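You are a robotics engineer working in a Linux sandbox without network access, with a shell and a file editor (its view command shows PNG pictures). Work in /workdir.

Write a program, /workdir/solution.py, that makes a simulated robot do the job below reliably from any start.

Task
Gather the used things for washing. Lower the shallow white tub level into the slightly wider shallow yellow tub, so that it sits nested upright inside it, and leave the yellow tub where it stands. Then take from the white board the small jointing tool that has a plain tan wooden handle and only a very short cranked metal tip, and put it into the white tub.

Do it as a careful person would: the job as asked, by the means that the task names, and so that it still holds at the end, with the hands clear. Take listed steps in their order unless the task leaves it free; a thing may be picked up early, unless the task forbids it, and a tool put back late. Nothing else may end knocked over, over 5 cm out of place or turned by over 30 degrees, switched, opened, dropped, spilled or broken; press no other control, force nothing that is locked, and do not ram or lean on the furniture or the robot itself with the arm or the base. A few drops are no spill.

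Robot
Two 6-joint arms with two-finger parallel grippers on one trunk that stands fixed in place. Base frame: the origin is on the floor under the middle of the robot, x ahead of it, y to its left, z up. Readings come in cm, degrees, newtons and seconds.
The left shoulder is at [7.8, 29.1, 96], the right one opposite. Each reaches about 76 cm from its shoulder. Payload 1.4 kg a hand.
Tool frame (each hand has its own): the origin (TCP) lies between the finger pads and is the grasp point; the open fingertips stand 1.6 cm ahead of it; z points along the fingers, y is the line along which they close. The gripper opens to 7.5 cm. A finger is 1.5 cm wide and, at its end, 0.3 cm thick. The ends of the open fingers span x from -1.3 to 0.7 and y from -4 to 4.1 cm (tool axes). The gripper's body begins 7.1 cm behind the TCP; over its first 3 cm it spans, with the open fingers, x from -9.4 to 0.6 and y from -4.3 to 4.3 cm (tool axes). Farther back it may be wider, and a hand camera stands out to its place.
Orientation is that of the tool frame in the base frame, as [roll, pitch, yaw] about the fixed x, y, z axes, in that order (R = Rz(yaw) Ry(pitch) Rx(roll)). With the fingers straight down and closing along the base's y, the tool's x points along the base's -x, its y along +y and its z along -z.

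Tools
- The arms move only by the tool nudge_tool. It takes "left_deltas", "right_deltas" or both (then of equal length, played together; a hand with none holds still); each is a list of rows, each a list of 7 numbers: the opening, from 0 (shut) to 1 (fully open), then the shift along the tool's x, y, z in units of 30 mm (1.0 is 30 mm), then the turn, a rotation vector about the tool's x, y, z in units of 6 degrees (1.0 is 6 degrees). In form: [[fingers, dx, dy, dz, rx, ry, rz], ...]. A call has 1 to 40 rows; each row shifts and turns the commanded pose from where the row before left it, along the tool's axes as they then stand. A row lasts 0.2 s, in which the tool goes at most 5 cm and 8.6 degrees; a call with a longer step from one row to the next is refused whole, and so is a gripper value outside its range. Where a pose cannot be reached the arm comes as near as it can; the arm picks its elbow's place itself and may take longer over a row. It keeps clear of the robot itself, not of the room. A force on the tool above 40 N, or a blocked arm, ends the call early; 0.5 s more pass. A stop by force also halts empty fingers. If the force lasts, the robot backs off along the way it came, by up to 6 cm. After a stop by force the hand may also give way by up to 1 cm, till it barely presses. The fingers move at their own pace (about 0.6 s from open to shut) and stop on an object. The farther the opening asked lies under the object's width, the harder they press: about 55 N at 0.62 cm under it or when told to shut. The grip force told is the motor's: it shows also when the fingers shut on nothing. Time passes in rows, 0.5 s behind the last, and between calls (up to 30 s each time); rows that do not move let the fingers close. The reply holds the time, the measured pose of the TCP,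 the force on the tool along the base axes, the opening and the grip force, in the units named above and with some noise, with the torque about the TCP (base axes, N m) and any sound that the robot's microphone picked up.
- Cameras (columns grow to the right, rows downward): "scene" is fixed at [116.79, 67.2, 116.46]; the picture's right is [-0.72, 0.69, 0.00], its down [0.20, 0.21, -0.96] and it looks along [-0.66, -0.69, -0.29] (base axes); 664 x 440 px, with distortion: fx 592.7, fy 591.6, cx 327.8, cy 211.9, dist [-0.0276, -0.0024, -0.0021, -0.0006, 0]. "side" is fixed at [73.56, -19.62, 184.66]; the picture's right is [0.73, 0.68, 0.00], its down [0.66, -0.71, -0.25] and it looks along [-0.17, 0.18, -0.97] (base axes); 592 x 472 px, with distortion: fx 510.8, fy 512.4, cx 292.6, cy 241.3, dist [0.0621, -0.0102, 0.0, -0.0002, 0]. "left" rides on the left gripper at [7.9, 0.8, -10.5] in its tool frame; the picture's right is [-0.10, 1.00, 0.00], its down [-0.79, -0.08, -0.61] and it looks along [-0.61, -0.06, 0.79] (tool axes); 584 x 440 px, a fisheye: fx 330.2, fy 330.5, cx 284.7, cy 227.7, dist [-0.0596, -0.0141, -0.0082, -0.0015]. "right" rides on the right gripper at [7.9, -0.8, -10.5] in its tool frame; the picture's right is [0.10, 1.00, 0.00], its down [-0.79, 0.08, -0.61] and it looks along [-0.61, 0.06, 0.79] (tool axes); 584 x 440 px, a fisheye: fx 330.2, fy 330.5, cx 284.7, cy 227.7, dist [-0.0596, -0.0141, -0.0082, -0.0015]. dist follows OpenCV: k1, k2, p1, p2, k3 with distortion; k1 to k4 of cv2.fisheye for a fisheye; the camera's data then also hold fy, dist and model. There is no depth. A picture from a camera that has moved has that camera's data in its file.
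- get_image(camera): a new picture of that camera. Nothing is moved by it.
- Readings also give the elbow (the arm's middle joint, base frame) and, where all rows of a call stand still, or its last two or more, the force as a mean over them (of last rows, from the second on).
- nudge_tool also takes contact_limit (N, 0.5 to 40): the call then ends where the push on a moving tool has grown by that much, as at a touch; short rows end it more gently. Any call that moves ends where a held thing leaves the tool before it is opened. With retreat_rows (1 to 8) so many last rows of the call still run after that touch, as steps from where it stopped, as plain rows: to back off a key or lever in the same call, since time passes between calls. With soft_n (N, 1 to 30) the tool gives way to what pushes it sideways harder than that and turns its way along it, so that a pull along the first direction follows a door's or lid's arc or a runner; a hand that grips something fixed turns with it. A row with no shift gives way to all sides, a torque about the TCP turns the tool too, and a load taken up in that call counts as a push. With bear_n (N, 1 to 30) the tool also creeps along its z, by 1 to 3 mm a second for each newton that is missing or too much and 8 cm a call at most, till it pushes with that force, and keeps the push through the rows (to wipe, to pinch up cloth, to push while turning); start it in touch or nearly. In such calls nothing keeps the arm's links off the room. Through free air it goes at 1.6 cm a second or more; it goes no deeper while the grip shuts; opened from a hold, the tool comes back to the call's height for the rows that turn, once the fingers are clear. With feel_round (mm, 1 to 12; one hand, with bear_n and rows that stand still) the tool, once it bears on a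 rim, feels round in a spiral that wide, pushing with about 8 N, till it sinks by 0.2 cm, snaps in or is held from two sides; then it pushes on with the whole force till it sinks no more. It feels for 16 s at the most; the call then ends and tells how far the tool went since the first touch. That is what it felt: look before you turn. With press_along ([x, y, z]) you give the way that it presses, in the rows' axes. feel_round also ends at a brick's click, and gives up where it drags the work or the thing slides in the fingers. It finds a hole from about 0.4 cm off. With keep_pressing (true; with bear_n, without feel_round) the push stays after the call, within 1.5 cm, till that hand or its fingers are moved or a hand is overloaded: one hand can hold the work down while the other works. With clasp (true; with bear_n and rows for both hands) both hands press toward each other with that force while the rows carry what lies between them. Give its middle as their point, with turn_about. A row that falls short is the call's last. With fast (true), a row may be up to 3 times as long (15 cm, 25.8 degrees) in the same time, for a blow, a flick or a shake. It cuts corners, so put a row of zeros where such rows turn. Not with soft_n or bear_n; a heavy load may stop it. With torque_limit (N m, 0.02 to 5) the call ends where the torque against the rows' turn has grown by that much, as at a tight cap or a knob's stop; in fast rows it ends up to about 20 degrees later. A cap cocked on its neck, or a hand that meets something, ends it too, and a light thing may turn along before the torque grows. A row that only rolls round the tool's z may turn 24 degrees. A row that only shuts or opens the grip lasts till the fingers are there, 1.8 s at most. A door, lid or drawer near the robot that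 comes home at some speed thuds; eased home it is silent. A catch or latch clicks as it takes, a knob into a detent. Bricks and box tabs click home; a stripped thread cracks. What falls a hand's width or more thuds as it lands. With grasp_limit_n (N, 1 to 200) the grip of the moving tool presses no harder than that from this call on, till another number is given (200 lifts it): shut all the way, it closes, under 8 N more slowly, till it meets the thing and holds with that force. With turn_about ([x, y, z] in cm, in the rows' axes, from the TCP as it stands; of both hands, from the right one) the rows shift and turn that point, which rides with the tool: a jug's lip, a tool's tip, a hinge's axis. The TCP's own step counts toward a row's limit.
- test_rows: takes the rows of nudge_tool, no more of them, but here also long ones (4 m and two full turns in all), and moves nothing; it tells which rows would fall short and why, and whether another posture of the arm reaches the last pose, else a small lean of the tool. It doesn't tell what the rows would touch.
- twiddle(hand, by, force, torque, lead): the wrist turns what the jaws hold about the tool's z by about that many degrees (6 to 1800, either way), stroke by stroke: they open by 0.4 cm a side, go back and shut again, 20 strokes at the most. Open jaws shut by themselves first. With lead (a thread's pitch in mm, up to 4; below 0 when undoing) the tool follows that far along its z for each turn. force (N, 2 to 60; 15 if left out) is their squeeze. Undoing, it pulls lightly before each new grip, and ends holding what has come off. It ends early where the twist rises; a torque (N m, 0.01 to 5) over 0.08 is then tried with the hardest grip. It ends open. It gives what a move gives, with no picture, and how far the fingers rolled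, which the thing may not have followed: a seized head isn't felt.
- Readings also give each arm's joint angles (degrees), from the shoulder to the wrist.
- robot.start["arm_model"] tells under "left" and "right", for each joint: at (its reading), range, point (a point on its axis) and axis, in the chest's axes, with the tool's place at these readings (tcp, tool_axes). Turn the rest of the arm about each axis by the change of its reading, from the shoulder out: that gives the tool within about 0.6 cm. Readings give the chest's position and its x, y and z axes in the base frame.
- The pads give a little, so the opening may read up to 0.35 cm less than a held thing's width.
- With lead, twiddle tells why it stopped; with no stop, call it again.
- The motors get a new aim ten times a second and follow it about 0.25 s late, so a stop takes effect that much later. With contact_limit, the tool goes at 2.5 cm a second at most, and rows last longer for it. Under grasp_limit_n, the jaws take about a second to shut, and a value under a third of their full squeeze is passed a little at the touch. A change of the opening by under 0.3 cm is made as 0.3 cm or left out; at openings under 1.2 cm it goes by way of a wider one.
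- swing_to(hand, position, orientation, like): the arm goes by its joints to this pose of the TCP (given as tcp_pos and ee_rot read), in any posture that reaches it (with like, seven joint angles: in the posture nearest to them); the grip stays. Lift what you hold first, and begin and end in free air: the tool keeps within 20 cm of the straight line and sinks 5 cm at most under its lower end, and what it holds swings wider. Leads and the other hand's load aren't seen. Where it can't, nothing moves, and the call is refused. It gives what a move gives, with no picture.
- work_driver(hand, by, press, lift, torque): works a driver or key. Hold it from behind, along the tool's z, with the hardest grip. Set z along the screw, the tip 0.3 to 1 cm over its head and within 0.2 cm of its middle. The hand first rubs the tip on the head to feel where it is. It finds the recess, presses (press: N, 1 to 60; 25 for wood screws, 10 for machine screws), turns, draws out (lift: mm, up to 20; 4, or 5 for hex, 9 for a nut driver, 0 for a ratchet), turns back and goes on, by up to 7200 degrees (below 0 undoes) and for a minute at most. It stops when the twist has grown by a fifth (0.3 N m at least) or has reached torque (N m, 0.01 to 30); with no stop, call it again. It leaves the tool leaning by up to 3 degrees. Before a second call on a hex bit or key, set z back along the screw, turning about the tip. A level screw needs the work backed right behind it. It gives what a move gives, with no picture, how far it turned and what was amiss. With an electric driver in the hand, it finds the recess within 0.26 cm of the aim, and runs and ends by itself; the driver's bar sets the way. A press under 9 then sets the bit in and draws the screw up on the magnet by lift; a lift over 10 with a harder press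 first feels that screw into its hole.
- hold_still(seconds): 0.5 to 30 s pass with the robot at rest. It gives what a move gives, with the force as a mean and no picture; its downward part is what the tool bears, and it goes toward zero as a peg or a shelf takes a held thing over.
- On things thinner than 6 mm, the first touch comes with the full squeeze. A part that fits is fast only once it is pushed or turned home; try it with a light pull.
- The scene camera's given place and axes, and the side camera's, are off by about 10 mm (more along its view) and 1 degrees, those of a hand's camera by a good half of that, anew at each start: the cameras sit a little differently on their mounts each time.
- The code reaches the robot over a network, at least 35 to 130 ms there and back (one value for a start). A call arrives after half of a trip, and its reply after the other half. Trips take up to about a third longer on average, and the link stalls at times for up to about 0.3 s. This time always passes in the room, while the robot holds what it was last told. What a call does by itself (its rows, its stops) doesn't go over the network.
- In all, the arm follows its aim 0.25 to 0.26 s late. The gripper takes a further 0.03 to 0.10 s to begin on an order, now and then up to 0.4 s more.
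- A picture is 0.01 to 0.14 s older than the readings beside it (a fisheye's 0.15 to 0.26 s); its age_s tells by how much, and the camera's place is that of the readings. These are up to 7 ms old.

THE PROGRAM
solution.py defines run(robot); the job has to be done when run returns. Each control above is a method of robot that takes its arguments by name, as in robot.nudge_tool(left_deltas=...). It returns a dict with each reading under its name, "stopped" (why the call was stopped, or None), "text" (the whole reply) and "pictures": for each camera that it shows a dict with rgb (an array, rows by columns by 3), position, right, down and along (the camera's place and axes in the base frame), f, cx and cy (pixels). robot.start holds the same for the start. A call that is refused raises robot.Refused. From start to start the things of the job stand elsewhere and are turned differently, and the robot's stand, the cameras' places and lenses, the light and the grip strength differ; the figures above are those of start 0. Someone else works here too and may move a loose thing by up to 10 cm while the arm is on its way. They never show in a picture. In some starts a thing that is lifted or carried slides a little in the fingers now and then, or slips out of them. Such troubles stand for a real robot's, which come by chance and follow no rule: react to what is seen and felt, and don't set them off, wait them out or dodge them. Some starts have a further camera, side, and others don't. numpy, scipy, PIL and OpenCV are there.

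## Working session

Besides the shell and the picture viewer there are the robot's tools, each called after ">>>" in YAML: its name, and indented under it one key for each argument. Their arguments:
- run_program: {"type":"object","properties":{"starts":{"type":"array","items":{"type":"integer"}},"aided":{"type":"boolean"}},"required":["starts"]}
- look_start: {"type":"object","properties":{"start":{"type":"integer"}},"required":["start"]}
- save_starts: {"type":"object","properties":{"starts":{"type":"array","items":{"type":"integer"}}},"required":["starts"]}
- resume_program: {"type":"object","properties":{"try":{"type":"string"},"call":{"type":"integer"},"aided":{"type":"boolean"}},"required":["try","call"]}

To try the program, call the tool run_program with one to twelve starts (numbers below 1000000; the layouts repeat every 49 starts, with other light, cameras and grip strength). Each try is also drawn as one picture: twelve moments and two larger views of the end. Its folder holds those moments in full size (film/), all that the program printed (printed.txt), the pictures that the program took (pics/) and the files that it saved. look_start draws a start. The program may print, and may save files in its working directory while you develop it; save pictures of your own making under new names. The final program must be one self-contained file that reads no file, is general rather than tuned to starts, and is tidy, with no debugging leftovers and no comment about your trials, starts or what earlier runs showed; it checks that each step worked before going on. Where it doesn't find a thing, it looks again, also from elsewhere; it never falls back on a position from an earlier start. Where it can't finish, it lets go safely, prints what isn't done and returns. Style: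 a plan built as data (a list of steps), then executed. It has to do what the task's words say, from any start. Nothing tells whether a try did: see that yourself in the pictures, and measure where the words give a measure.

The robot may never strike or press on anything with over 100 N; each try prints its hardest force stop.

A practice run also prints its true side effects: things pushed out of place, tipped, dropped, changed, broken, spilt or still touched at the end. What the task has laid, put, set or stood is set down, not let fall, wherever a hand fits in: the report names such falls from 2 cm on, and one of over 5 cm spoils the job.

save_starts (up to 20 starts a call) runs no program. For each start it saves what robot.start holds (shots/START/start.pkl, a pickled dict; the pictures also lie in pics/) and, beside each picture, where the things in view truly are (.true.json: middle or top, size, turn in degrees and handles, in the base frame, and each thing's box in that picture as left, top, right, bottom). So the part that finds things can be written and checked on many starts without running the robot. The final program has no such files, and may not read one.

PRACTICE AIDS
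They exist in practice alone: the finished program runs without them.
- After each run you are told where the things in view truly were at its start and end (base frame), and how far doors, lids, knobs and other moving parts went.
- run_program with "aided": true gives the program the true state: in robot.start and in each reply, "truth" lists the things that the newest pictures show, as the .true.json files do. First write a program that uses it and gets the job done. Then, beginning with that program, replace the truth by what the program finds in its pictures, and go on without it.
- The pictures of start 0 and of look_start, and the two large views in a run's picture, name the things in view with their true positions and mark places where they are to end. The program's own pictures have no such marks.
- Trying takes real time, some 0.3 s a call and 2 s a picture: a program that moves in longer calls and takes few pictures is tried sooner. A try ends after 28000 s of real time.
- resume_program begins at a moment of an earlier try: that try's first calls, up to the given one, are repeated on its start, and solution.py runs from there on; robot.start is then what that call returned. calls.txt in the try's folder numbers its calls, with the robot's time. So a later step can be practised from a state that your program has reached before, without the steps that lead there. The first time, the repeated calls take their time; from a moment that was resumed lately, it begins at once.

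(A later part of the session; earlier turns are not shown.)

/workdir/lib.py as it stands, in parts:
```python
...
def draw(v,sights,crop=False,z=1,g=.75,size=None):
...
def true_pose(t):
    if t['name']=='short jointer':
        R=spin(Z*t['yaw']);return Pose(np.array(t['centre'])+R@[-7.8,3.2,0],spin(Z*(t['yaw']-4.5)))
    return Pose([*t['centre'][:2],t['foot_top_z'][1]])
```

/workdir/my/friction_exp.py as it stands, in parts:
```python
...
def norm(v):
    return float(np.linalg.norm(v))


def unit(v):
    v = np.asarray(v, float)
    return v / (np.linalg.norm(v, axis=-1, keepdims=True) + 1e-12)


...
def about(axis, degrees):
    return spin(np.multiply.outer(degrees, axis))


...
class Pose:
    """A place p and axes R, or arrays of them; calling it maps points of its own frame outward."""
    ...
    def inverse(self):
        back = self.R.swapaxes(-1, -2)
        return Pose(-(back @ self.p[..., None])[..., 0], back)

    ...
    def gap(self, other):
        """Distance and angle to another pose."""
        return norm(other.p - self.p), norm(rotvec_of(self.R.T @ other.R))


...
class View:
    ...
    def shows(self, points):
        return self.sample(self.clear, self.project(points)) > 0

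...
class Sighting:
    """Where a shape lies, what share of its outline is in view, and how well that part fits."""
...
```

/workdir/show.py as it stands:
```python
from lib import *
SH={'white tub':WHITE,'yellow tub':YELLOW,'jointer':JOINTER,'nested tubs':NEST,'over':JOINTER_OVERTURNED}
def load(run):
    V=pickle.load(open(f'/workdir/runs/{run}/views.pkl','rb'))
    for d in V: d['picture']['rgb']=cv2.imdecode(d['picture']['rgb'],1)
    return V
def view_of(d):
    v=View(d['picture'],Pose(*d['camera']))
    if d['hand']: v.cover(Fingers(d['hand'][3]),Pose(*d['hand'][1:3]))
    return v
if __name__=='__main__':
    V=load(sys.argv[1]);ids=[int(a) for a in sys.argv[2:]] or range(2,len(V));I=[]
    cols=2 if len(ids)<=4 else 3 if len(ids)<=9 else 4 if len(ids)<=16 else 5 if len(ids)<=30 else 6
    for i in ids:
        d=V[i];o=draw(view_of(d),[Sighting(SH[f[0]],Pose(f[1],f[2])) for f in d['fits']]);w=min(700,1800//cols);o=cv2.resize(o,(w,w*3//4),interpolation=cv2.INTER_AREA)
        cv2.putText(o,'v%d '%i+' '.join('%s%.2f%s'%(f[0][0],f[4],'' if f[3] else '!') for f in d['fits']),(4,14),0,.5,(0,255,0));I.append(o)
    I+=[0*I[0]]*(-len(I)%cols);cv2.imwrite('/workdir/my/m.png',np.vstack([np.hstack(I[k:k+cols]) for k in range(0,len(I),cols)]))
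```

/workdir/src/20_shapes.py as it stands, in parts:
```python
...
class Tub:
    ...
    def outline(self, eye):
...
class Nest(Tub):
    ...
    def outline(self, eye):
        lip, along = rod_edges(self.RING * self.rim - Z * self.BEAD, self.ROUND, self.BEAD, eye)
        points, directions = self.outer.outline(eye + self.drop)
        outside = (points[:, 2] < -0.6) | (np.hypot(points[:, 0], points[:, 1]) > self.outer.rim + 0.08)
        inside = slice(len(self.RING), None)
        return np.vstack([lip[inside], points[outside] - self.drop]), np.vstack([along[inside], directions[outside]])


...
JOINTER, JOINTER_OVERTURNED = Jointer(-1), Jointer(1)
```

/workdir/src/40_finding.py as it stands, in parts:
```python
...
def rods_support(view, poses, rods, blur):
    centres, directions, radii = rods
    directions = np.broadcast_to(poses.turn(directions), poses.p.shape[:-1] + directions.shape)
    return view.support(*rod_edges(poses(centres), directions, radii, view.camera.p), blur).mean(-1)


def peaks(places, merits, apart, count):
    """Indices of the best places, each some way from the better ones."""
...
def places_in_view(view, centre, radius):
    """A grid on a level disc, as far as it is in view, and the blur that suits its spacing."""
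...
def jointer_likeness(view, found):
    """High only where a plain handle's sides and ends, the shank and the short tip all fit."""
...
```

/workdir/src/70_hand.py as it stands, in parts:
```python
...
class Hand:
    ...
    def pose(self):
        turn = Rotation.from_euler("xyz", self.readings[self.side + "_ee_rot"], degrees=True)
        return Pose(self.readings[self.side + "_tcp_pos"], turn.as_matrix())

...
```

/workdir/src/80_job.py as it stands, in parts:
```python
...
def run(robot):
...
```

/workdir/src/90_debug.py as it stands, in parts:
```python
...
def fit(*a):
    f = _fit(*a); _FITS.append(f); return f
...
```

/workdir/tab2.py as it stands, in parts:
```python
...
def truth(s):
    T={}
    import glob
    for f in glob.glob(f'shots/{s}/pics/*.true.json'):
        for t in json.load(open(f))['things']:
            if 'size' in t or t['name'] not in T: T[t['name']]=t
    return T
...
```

>>> run_program:
  starts: [34,41,44,46,48,50,52,54,55,57,58,59]

```text
start 34: the program ran to its end; ended at 13 s after 8 calls; force stops 0; side effects: none; picture: runs/014_start34/film.png
truly, at the start (base frame, cm): adhesive tub middle [55.1, 26.5, 79.4], turned -63.0 degrees; mortar tub middle [37.9, 1.8, 79.7], turned 104.0 degrees; short jointer middle [55.9, -25.2, 79.2], turned 22.0 degrees
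truly, at the end (base frame, cm): adhesive tub middle [55.1, 26.5, 79.4], turned -63.0 degrees; mortar tub middle [37.9, 1.8, 79.7], turned 104.0 degrees; short jointer middle [55.9, -25.2, 79.2], turned 22.0 degrees; finishing trowel middle [65.1, -52.1, 80.3], turned -166.0 degrees; pointing jointer middle [60.7, -35.6, 79.2], turned -14.0 degrees; tongue trowel middle [72.9, -32.8, 79.9], turned 14.0 degrees; flat jointer middle [72.8, -22.3, 79.3], turned -39.0 degrees; notched spreader middle [82.8, -24.2, 78.5], turned 62.0 degrees
truly, parts that move: safety drawer slides from 0 (shut) to 330 (open) mm: 0 at the start, 0 to 0 on the way, 0 at the end
cpu 1 views 6

start 41: the program ran to its end; ended at 12 s after 8 calls; force stops 0; side effects: none; picture: runs/014_start41/film.png
truly, at the start (base frame, cm): adhesive tub middle [71.0, 33.8, 79.4], turned -67.0 degrees; mortar tub middle [52.8, 25.2, 79.7], turned -118.0 degrees; short jointer middle [59.5, -21.7, 79.2], turned 22.0 degrees; pointing jointer middle [64.3, -32.0, 79.2], turned -14.0 degrees; finishing trowel middle [68.6, -48.6, 80.3], turned -166.0 degrees; tongue trowel middle [76.4, -29.3, 79.9], turned 14.0 degrees; flat jointer middle [76.3, -18.8, 79.3], turned -39.0 degrees; tan rag middle [67.2, 1.6, 76.5], its own corners [[75.3, 6.4, 76.9], [61.1, 3.3, 76.3], [62.8, -6.4, 76.7], [65.6, 7.6, 76.3]], 62% lying open
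truly, at the end (base frame, cm): adhesive tub middle [71.0, 33.8, 79.4], turned -67.0 degrees; mortar tub middle [52.8, 25.2, 79.7], turned -118.0 degrees; short jointer middle [59.5, -21.7, 79.2], turned 22.0 degrees; finishing trowel middle [68.6, -48.6, 80.3], turned -166.0 degrees; pointing jointer middle [64.3, -32.0, 79.2], turned -14.0 degrees; tongue trowel middle [76.4, -29.3, 79.9], turned 14.0 degrees; flat jointer middle [76.3, -18.8, 79.3], turned -39.0 degrees
truly, parts that move: safety drawer slides from 0 (shut) to 330 (open) mm: 0 at the start, 0 to 0 on the way, 0 at the end
cpu 1 views 6

start 44: the program ran to its end; ended at 13 s after 8 calls; force stops 0; side effects: none; picture: runs/014_start44/film.png
truly, at the start (base frame, cm): adhesive tub middle [59.5, 11.3, 79.4], turned -115.0 degrees; mortar tub middle [37.3, -1.6, 79.7], turned -77.0 degrees; short jointer middle [55.9, -32.3, 79.2], turned 22.0 degrees; tan rag middle [63.6, -8.9, 76.5], its own corners [[71.8, -4.2, 76.9], [57.6, -7.3, 76.3], [59.3, -17.0, 76.7], [62.1, -3.0, 76.3]], 62% lying open
truly, at the end (base frame, cm): adhesive tub middle [59.5, 11.3, 79.4], turned -115.0 degrees; mortar tub middle [37.3, -1.6, 79.7], turned -77.0 degrees; short jointer middle [55.9, -32.3, 79.2], turned 22.0 degrees; pointing jointer middle [60.7, -42.6, 79.2], turned -14.0 degrees; finishing trowel middle [65.1, -59.2, 80.3], turned -166.0 degrees; tongue trowel middle [72.9, -39.9, 79.9], turned 14.0 degrees; flat jointer middle [72.8, -29.4, 79.3], turned -39.0 degrees; notched spreader middle [82.8, -31.2, 78.5], turned 62.0 degrees
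truly, parts that move: safety drawer slides from 0 (shut) to 330 (open) mm: 0 at the start, 0 to 0 on the way, 0 at the end
cpu 1 views 6

start 46: the program ran to its end; ended at 13 s after 8 calls; force stops 0; side effects: none; picture: runs/014_start46/film.png
truly, at the start (base frame, cm): adhesive tub middle [43.6, 18.2, 79.4], turned 63.0 degrees; mortar tub middle [34.7, -17.4, 79.7], turned 163.0 degrees; short jointer middle [72.4, -28.3, 79.2], turned 67.0 degrees; fixings drawer middle [48.5, 49.2, 63.4], slid to 0.0 (shut 0.0, open 33.0); tan rag middle [61.3, -6.4, 76.5], its own corners [[63.8, 2.8, 76.9], [55.9, -9.4, 76.3], [64.0, -15.2, 76.7], [56.0, -3.2, 76.3]], 62% lying open
truly, at the end (base frame, cm): adhesive tub middle [43.6, 18.2, 79.4], turned 63.0 degrees; mortar tub middle [34.7, -17.4, 79.7], turned 163.0 degrees; short jointer middle [72.4, -28.3, 79.2], turned 67.0 degrees; pointing jointer middle [83.1, -32.2, 79.2], turned 31.0 degrees; fixings drawer middle [48.5, 49.2, 63.4], slid to 0.0 (shut 0.0, open 33.0)
truly, parts that move: fixings drawer slides from 0 (shut) to 330 (open) mm: 0 at the start, 0 to 0 on the way, 0 at the end; safety drawer slides from 0 (shut) to 330 (open) mm: 0 at the start, 0 to 0 on the way, 0 at the end
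cpu 1 views 6

start 48: the program ran to its end; ended at 13 s after 8 calls; force stops 0; side effects: none; picture: runs/014_start48/film.png
truly, at the start (base frame, cm): adhesive tub middle [65.8, 18.7, 79.4], turned -144.0 degrees; mortar tub middle [53.5, -2.1, 79.7], turned -131.0 degrees; short jointer middle [66.5, -28.8, 79.2], turned 22.0 degrees
truly, at the end (base frame, cm): adhesive tub middle [65.8, 18.7, 79.4], turned -144.0 degrees; mortar tub middle [53.5, -2.1, 79.7], turned -131.0 degrees; short jointer middle [66.5, -28.8, 79.2], turned 22.0 degrees; pointing jointer middle [71.3, -39.1, 79.2], turned -14.0 degrees; finishing trowel middle [75.7, -55.6, 80.3], turned -166.0 degrees; tongue trowel middle [83.5, -36.3, 79.9], turned 14.0 degrees; flat jointer middle [83.4, -25.9, 79.3], turned -39.0 degrees
truly, parts that move: safety drawer slides from 0 (shut) to 330 (open) mm: 0 at the start, 0 to 0 on the way, 0 at the end
cpu 1 views 6

start 50: the program ran to its end; ended at 13 s after 8 calls; force stops 0; side effects: none; picture: runs/014_start50/film.png
truly, at the start (base frame, cm): adhesive tub middle [53.5, 12.5, 79.4], turned 28.0 degrees; mortar tub middle [48.5, -9.0, 79.7], turned 122.0 degrees; short jointer middle [63.0, -32.3, 79.2], turned 22.0 degrees
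truly, at the end (base frame, cm): adhesive tub middle [53.5, 12.5, 79.4], turned 28.0 degrees; mortar tub middle [48.5, -9.0, 79.7], turned 122.0 degrees; short jointer middle [63.0, -32.3, 79.2], turned 22.0 degrees; pointing jointer middle [67.8, -42.6, 79.2], turned -14.0 degrees; finishing trowel middle [72.1, -59.2, 80.3], turned -166.0 degrees; tongue trowel middle [80.0, -39.8, 79.9], turned 14.0 degrees; flat jointer middle [79.8, -29.4, 79.3], turned -39.0 degrees
truly, parts that move: safety drawer slides from 0 (shut) to 330 (open) mm: 0 at the start, 0 to 0 on the way, 0 at the end
cpu 1 views 6

start 52: the program ran to its end; ended at 13 s after 8 calls; force stops 0; side effects: none; picture: runs/014_start52/film.png
truly, at the start (base frame, cm): adhesive tub middle [64.4, 28.8, 79.4], turned 168.0 degrees; mortar tub middle [55.8, 5.9, 79.7], turned 127.0 degrees; short jointer middle [55.9, -32.3, 79.2], turned 22.0 degrees
truly, at the end (base frame, cm): adhesive tub middle [64.4, 28.8, 79.4], turned 168.0 degrees; mortar tub middle [55.8, 5.9, 79.7], turned 127.0 degrees; short jointer middle [55.9, -32.3, 79.2], turned 22.0 degrees; pointing jointer middle [60.7, -42.6, 79.2], turned -14.0 degrees; finishing trowel middle [65.1, -59.2, 80.3], turned -166.0 degrees; tongue trowel middle [72.9, -39.9, 79.9], turned 14.0 degrees; flat jointer middle [72.8, -29.4, 79.3], turned -39.0 degrees; notched spreader middle [82.8, -31.2, 78.5], turned 62.0 degrees
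truly, parts that move: safety drawer slides from 0 (shut) to 330 (open) mm: 0 at the start, 0 to 0 on the way, 0 at the end
cpu 1 views 6

start 54: the program ran to its end; ended at 13 s after 8 calls; force stops 0; side effects: none; picture: runs/014_start54/film.png
truly, at the start (base frame, cm): adhesive tub middle [73.1, 24.7, 79.4], turned 53.0 degrees; mortar tub middle [57.4, 9.3, 79.7], turned -15.0 degrees; short jointer middle [66.5, -28.8, 79.2], turned 22.0 degrees
truly, at the end (base frame, cm): adhesive tub middle [73.1, 24.7, 79.4], turned 53.0 degrees; mortar tub middle [57.4, 9.3, 79.7], turned -15.0 degrees; short jointer middle [66.5, -28.8, 79.2], turned 22.0 degrees; pointing jointer middle [71.3, -39.1, 79.2], turned -14.0 degrees; finishing trowel middle [75.7, -55.6, 80.3], turned -166.0 degrees; tongue trowel middle [83.5, -36.3, 79.9], turned 14.0 degrees; flat jointer middle [83.4, -25.9, 79.3], turned -39.0 degrees
truly, parts that move: safety drawer slides from 0 (shut) to 330 (open) mm: 0 at the start, 0 to 0 on the way, 0 at the end
cpu 1 views 6

start 55: the program ran to its end; ended at 13 s after 8 calls; force stops 0; side effects: none; picture: runs/014_start55/film.png
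truly, at the start (base frame, cm): adhesive tub middle [69.4, 14.8, 79.4], turned -96.0 degrees; mortar tub middle [40.0, -3.4, 79.7], turned -42.0 degrees; short jointer middle [59.5, -35.8, 79.2], turned 22.0 degrees
truly, at the end (base frame, cm): adhesive tub middle [69.4, 14.8, 79.4], turned -96.0 degrees; mortar tub middle [40.0, -3.4, 79.7], turned -42.0 degrees; short jointer middle [59.5, -35.8, 79.2], turned 22.0 degrees; pointing jointer middle [64.3, -46.2, 79.2], turned -14.0 degrees; finishing trowel middle [68.6, -62.7, 80.3], turned -166.0 degrees; tongue trowel middle [76.4, -43.4, 79.9], turned 14.0 degrees; flat jointer middle [76.3, -32.9, 79.3], turned -39.0 degrees; notched spreader middle [86.3, -34.8, 78.5], turned 62.0 degrees; tan rag middle [67.2, -12.5, 76.5], its own corners [[75.3, -7.8, 76.9], [61.1, -10.8, 76.3], [62.8, -20.6, 76.7], [65.6, -6.5, 76.3]], 62% lying open
truly, parts that move: safety drawer slides from 0 (shut) to 330 (open) mm: 0 at the start, 0 to 0 on the way, 0 at the end
cpu 1 views 6

start 57: the program ran to its end; ended at 13 s after 8 calls; force stops 0; side effects: none; picture: runs/014_start57/film.png
truly, at the start (base frame, cm): adhesive tub middle [81.7, 30.9, 79.4], turned -158.0 degrees; mortar tub middle [60.5, 22.0, 79.7], turned -123.0 degrees; short jointer middle [59.5, -28.8, 79.2], turned 22.0 degrees
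truly, at the end (base frame, cm): adhesive tub middle [81.7, 30.9, 79.4], turned -158.0 degrees; mortar tub middle [60.5, 22.0, 79.7], turned -123.0 degrees; short jointer middle [59.5, -28.8, 79.2], turned 22.0 degrees; pointing jointer middle [64.3, -39.1, 79.2], turned -14.0 degrees; finishing trowel middle [68.6, -55.6, 80.3], turned -166.0 degrees; tongue trowel middle [76.4, -36.3, 79.9], turned 14.0 degrees; flat jointer middle [76.3, -25.9, 79.3], turned -39.0 degrees; notched spreader middle [86.3, -27.7, 78.5], turned 62.0 degrees
truly, parts that move: safety drawer slides from 0 (shut) to 330 (open) mm: 0 at the start, 0 to 0 on the way, 0 at the end
cpu 1 views 6

start 58: the program ran to its end; ended at 13 s after 8 calls; force stops 0; side effects: none; picture: runs/014_start58/film.png
truly, at the start (base frame, cm): adhesive tub middle [62.4, 21.1, 79.4], turned 34.0 degrees; mortar tub middle [44.8, 4.0, 79.7], turned 153.0 degrees; short jointer middle [63.0, -25.2, 79.2], turned 22.0 degrees
truly, at the end (base frame, cm): adhesive tub middle [62.4, 21.1, 79.4], turned 34.0 degrees; mortar tub middle [44.8, 4.0, 79.7], turned 153.0 degrees; short jointer middle [63.0, -25.2, 79.2], turned 22.0 degrees; pointing jointer middle [67.8, -35.6, 79.2], turned -14.0 degrees; finishing trowel middle [72.1, -52.1, 80.3], turned -166.0 degrees; tongue trowel middle [80.0, -32.8, 79.9], turned 14.0 degrees; flat jointer middle [79.8, -22.3, 79.3], turned -39.0 degrees
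truly, parts that move: safety drawer slides from 0 (shut) to 330 (open) mm: 0 at the start, 0 to 0 on the way, 0 at the end
cpu 1 views 6

start 59: the program ran to its end; ended at 10 s after 8 calls; force stops 0; side effects: none; picture: runs/014_start59/film.png
truly, at the start (base frame, cm): adhesive tub middle [63.4, 26.2, 79.4], turned 69.0 degrees; mortar tub middle [47.6, 5.7, 79.7], turned -89.0 degrees; short jointer middle [59.5, -28.8, 79.2], turned 22.0 degrees
truly, at the end (base frame, cm): adhesive tub middle [63.4, 26.2, 79.4], turned 69.0 degrees; mortar tub middle [47.6, 5.7, 79.7], turned -89.0 degrees; short jointer middle [59.5, -28.8, 79.2], turned 22.0 degrees; pointing jointer middle [64.3, -39.1, 79.2], turned -14.0 degrees; finishing trowel middle [68.6, -55.6, 80.3], turned -166.0 degrees; tongue trowel middle [76.5, -36.3, 79.9], turned 14.0 degrees; flat jointer middle [76.3, -25.9, 79.3], turned -39.0 degrees
cpu 1 views 6
```

```bash
cd /workdir; cat > j3.py <<'E'
from show import *
import os
from multiprocessing import Pool
np.set_printoptions(precision=2,suppress=True,linewidth=200)
RUNS=sorted(os.path.basename(p) for p in glob.glob('runs/01[34]_*'))
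def guesses2(view,centre,radius,shape=JOINTER):
    places,blur=places_in_view(view,centre,radius)
    places=places[unit(view.camera.p-places)[:,2]>0.45]
    if not len(places): return []
    blur=0.3*np.median(view.focal[0]/np.linalg.norm(places-view.camera.p,axis=1))
    c,d,r=shape.rods;k=np.r_[0:10:2,10:19];rods=(c[k],d[k],r[k])
    turns=about(Z,np.arange(0,360,7.5))
    merits=np.array([rods_support(view,Pose(places-R@[9.5,0,0],R),rods,blur) for R in turns])
    G=[]
    for i in peaks(places,merits.max(0),1.5,8):
        R=turns[merits[:,i].argmax()];G.append(Sighting(shape,Pose(places[i]-R@[9.5,0,0],R),merits[:,i].max()))
    return G
def one(run):
    s=int(run.split('start')[1]);tp=true_pose(truth(s)['short jointer']);out=[]
    for i,d in enumerate(load(run)[2:]):
        v=view_of(d);t=time.process_time();G=guesses2(v,np.array([45.,0,79.1]),60);t=time.process_time()-t
        F=[fit(v,g.shape,g.pose,np.array([.6,.5,.3]),2.5) for g in G];L=[jointer_likeness(v,f) for f in F]
        ok=[norm(f.middle-tp(JOINTER.middle))<4 and f.pose.gap(tp)[1]<25 for f in F]
        vis=v.shows(tp(JOINTER.outline(tp.inverse()(v.camera.p))[0])).mean()
        r=ok.index(True) if any(ok) else -1
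        out.append('%d: vis %.2f rank %2d true %.2f false %.2f t%.0f'%(i,vis,r,max([l for l,o in zip(L,ok) if o]+[0]),max([l for l,o in zip(L,ok) if not o]+[0]),t))
    return '%2d '%s+' | '.join(out)
if __name__=='__main__':
    with Pool(2) as p:
        for r in p.imap(one,RUNS): print(r,flush=True)
E
time OMP_NUM_THREADS=1 python j3.py
```

```text
 0 0: vis 1.00 rank  3 true 0.66 false 0.47 t4 | 1: vis 0.88 rank  0 true 0.76 false 0.41 t3 | 2: vis 1.00 rank  4 true 0.62 false 0.37 t4 | 3: vis 1.00 rank  0 true 0.63 false 0.47 t2
13 0: vis 1.00 rank  0 true 0.69 false 0.54 t4 | 1: vis 0.69 rank -1 true 0.00 false 0.43 t3 | 2: vis 0.93 rank -1 true 0.00 false 0.43 t4 | 3: vis 0.83 rank  0 true 0.63 false 0.41 t2
18 0: vis 0.97 rank  0 true 0.67 false 0.51 t4 | 1: vis 0.96 rank  0 true 0.65 false 0.36 t3 | 2: vis 1.00 rank  3 true 0.65 false 0.40 t4 | 3: vis 1.00 rank  0 true 0.54 false 0.46 t3
 2 0: vis 1.00 rank  2 true 0.67 false 0.47 t4 | 1: vis 1.00 rank -1 true 0.00 false 0.41 t3 | 2: vis 1.00 rank -1 true 0.00 false 0.49 t4 | 3: vis 1.00 rank  0 true 0.56 false 0.42 t2
23 0: vis 1.00 rank -1 true 0.00 false 0.42 t5 | 1: vis 0.82 rank -1 true 0.00 false 0.20 t3 | 2: vis 1.00 rank -1 true 0.00 false 0.47 t5 | 3: vis 1.00 rank -1 true 0.00 false 0.38 t2
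26 0: vis 0.88 rank  1 true 0.36 false 0.41 t5 | 1: vis 1.00 rank -1 true 0.00 false 0.27 t3 | 2: vis 0.82 rank  2 true 0.45 false 0.41 t4 | 3: vis 1.00 rank -1 true 0.00 false 0.44 t2
 3 0: vis 1.00 rank  3 true 0.60 false 0.41 t4 | 1: vis 0.69 rank -1 true 0.00 false 0.41 t3 | 2: vis 0.73 rank -1 true 0.00 false 0.35 t4 | 3: vis 0.88 rank  3 true 0.53 false 0.39 t3
32 0: vis 1.00 rank -1 true 0.00 false 0.45 t5 | 1: vis 1.00 rank -1 true 0.00 false 0.35 t4 | 2: vis 1.00 rank  0 true 0.44 false 0.17 t5 | 3: vis 1.00 rank  1 true 0.45 false 0.42 t3
 4 0: vis 1.00 rank -1 true 0.00 false 0.48 t4 | 1: vis 0.93 rank  5 true 0.63 false 0.48 t3 | 2: vis 1.00 rank  3 true 0.61 false 0.42 t4 | 3: vis 1.00 rank  1 true 0.59 false 0.36 t3
 5 0: vis 1.00 rank  4 true 0.68 false 0.54 t5 | 1: vis 1.00 rank  0 true 0.69 false 0.41 t4 | 2: vis 1.00 rank  7 true 0.64 false 0.32 t3 | 3: vis 1.00 rank  0 true 0.64 false 0.46 t2
 6 0: vis 1.00 rank  5 true 0.64 false 0.51 t5 | 1: vis 0.72 rank -1 true 0.00 false 0.42 t4 | 2: vis 0.78 rank -1 true 0.00 false 0.28 t4 | 3: vis 1.00 rank  3 true 0.55 false 0.47 t3
 8 0: vis 1.00 rank  0 true 0.67 false 0.45 t5 | 1: vis 0.77 rank -1 true 0.00 false 0.42 t4 | 2: vis 0.89 rank  5 true 0.59 false 0.37 t5 | 3: vis 1.00 rank  0 true 0.63 false 0.43 t2
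34 0: vis 1.00 rank  0 true 0.58 false 0.51 t5 | 1: vis 0.70 rank  5 true 0.57 false 0.46 t4 | 2: vis 0.85 rank -1 true 0.00 false 0.40 t5 | 3: vis 0.77 rank  0 true 0.57 false 0.45 t3
41 0: vis 1.00 rank  2 true 0.60 false 0.45 t5 | 1: vis 0.86 rank  1 true 0.63 false 0.37 t3 | 2: vis 1.00 rank  4 true 0.70 false 0.33 t5 | 3: vis 0.72 rank  0 true 0.69 false 0.50 t3
44 0: vis 1.00 rank -1 true 0.00 false 0.39 t5 | 1: vis 0.70 rank -1 true 0.00 false 0.34 t4 | 2: vis 0.74 rank  7 true 0.55 false 0.46 t6 | 3: vis 0.89 rank  1 true 0.61 false 0.41 t2
46 0: vis 1.00 rank  0 true 0.60 false 0.43 t6 | 1: vis 1.00 rank  0 true 0.64 false 0.42 t4 | 2: vis 1.00 rank  0 true 0.48 false 0.42 t5 | 3: vis 1.00 rank  2 true 0.60 false 0.45 t3
48 0: vis 1.00 rank  0 true 0.70 false 0.45 t5 | 1: vis 1.00 rank  0 true 0.68 false 0.38 t3 | 2: vis 1.00 rank  6 true 0.59 false 0.59 t4 | 3: vis 1.00 rank  3 true 0.61 false 0.48 t2
50 0: vis 1.00 rank -1 true 0.00 false 0.48 t4 | 1: vis 0.91 rank -1 true 0.00 false 0.40 t3 | 2: vis 0.95 rank  5 true 0.56 false 0.32 t3 | 3: vis 1.00 rank  2 true 0.58 false 0.46 t2
52 0: vis 1.00 rank  6 true 0.67 false 0.44 t5 | 1: vis 0.69 rank -1 true 0.00 false 0.40 t4 | 2: vis 0.72 rank -1 true 0.00 false 0.39 t4 | 3: vis 0.93 rank  0 true 0.56 false 0.47 t2
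54 0: vis 1.00 rank  0 true 0.64 false 0.42 t5 | 1: vis 1.00 rank  3 true 0.67 false 0.39 t4 | 2: vis 1.00 rank  5 true 0.61 false 0.47 t4 | 3: vis 1.00 rank  0 true 0.56 false 0.49 t3
55 0: vis 1.00 rank -1 true 0.00 false 0.42 t5 | 1: vis 0.72 rank -1 true 0.00 false 0.46 t3 | 2: vis 0.78 rank -1 true 0.00 false 0.43 t3 | 3: vis 1.00 rank  5 true 0.52 false 0.46 t2
57 0: vis 1.00 rank  0 true 0.68 false 0.47 t5 | 1: vis 0.77 rank -1 true 0.00 false 0.39 t3 | 2: vis 0.96 rank  1 true 0.60 false 0.37 t4 | 3: vis 1.00 rank  0 true 0.56 false 0.37 t3
58 0: vis 1.00 rank  1 true 0.69 false 0.47 t5 | 1: vis 0.88 rank  2 true 0.68 false 0.37 t4 | 2: vis 1.00 rank  0 true 0.68 false 0.38 t4 | 3: vis 1.00 rank  0 true 0.67 false 0.51 t2
59 0: vis 1.00 rank  7 true 0.57 false 0.47 t5 | 1: vis 0.81 rank -1 true 0.00 false 0.41 t3 | 2: vis 0.77 rank -1 true 0.00 false 0.33 t3 | 3: vis 1.00 rank  0 true 0.59 false 0.40 t2
real	4m9.252s
user	7m45.950s
sys	0m21.899s
```

```bash
cd /workdir; cat > j4.py <<'E'
from j3 import *
I=[]
for run,i in(('013_start23',1),('013_start23',0),('013_start26',1),('013_start32',1),('014_start48',2),('013_start4',0),('014_start44',0),('013_start2',1),('013_start5',0)):
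    s=int(run.split('start')[1]);tp=true_pose(truth(s)['short jointer']);v=view_of(load(run)[2+i])
    G=guesses2(v,np.array([45.,0,79.1]),60);F=[fit(v,g.shape,g.pose,np.array([.6,.5,.3]),2.5) for g in G];F.sort(key=lambda f:-jointer_likeness(v,f))
    I.append(cv2.resize(draw(v,F[:3],g=1,z=1.5)[30:530,130:760],(630,500)))
cv2.imwrite('my/m.png',np.vstack([np.hstack(I[k:k+3]) for k in(0,3,6)]))
E
OMP_NUM_THREADS=1 python j4.py
```

```text
(no output)
```

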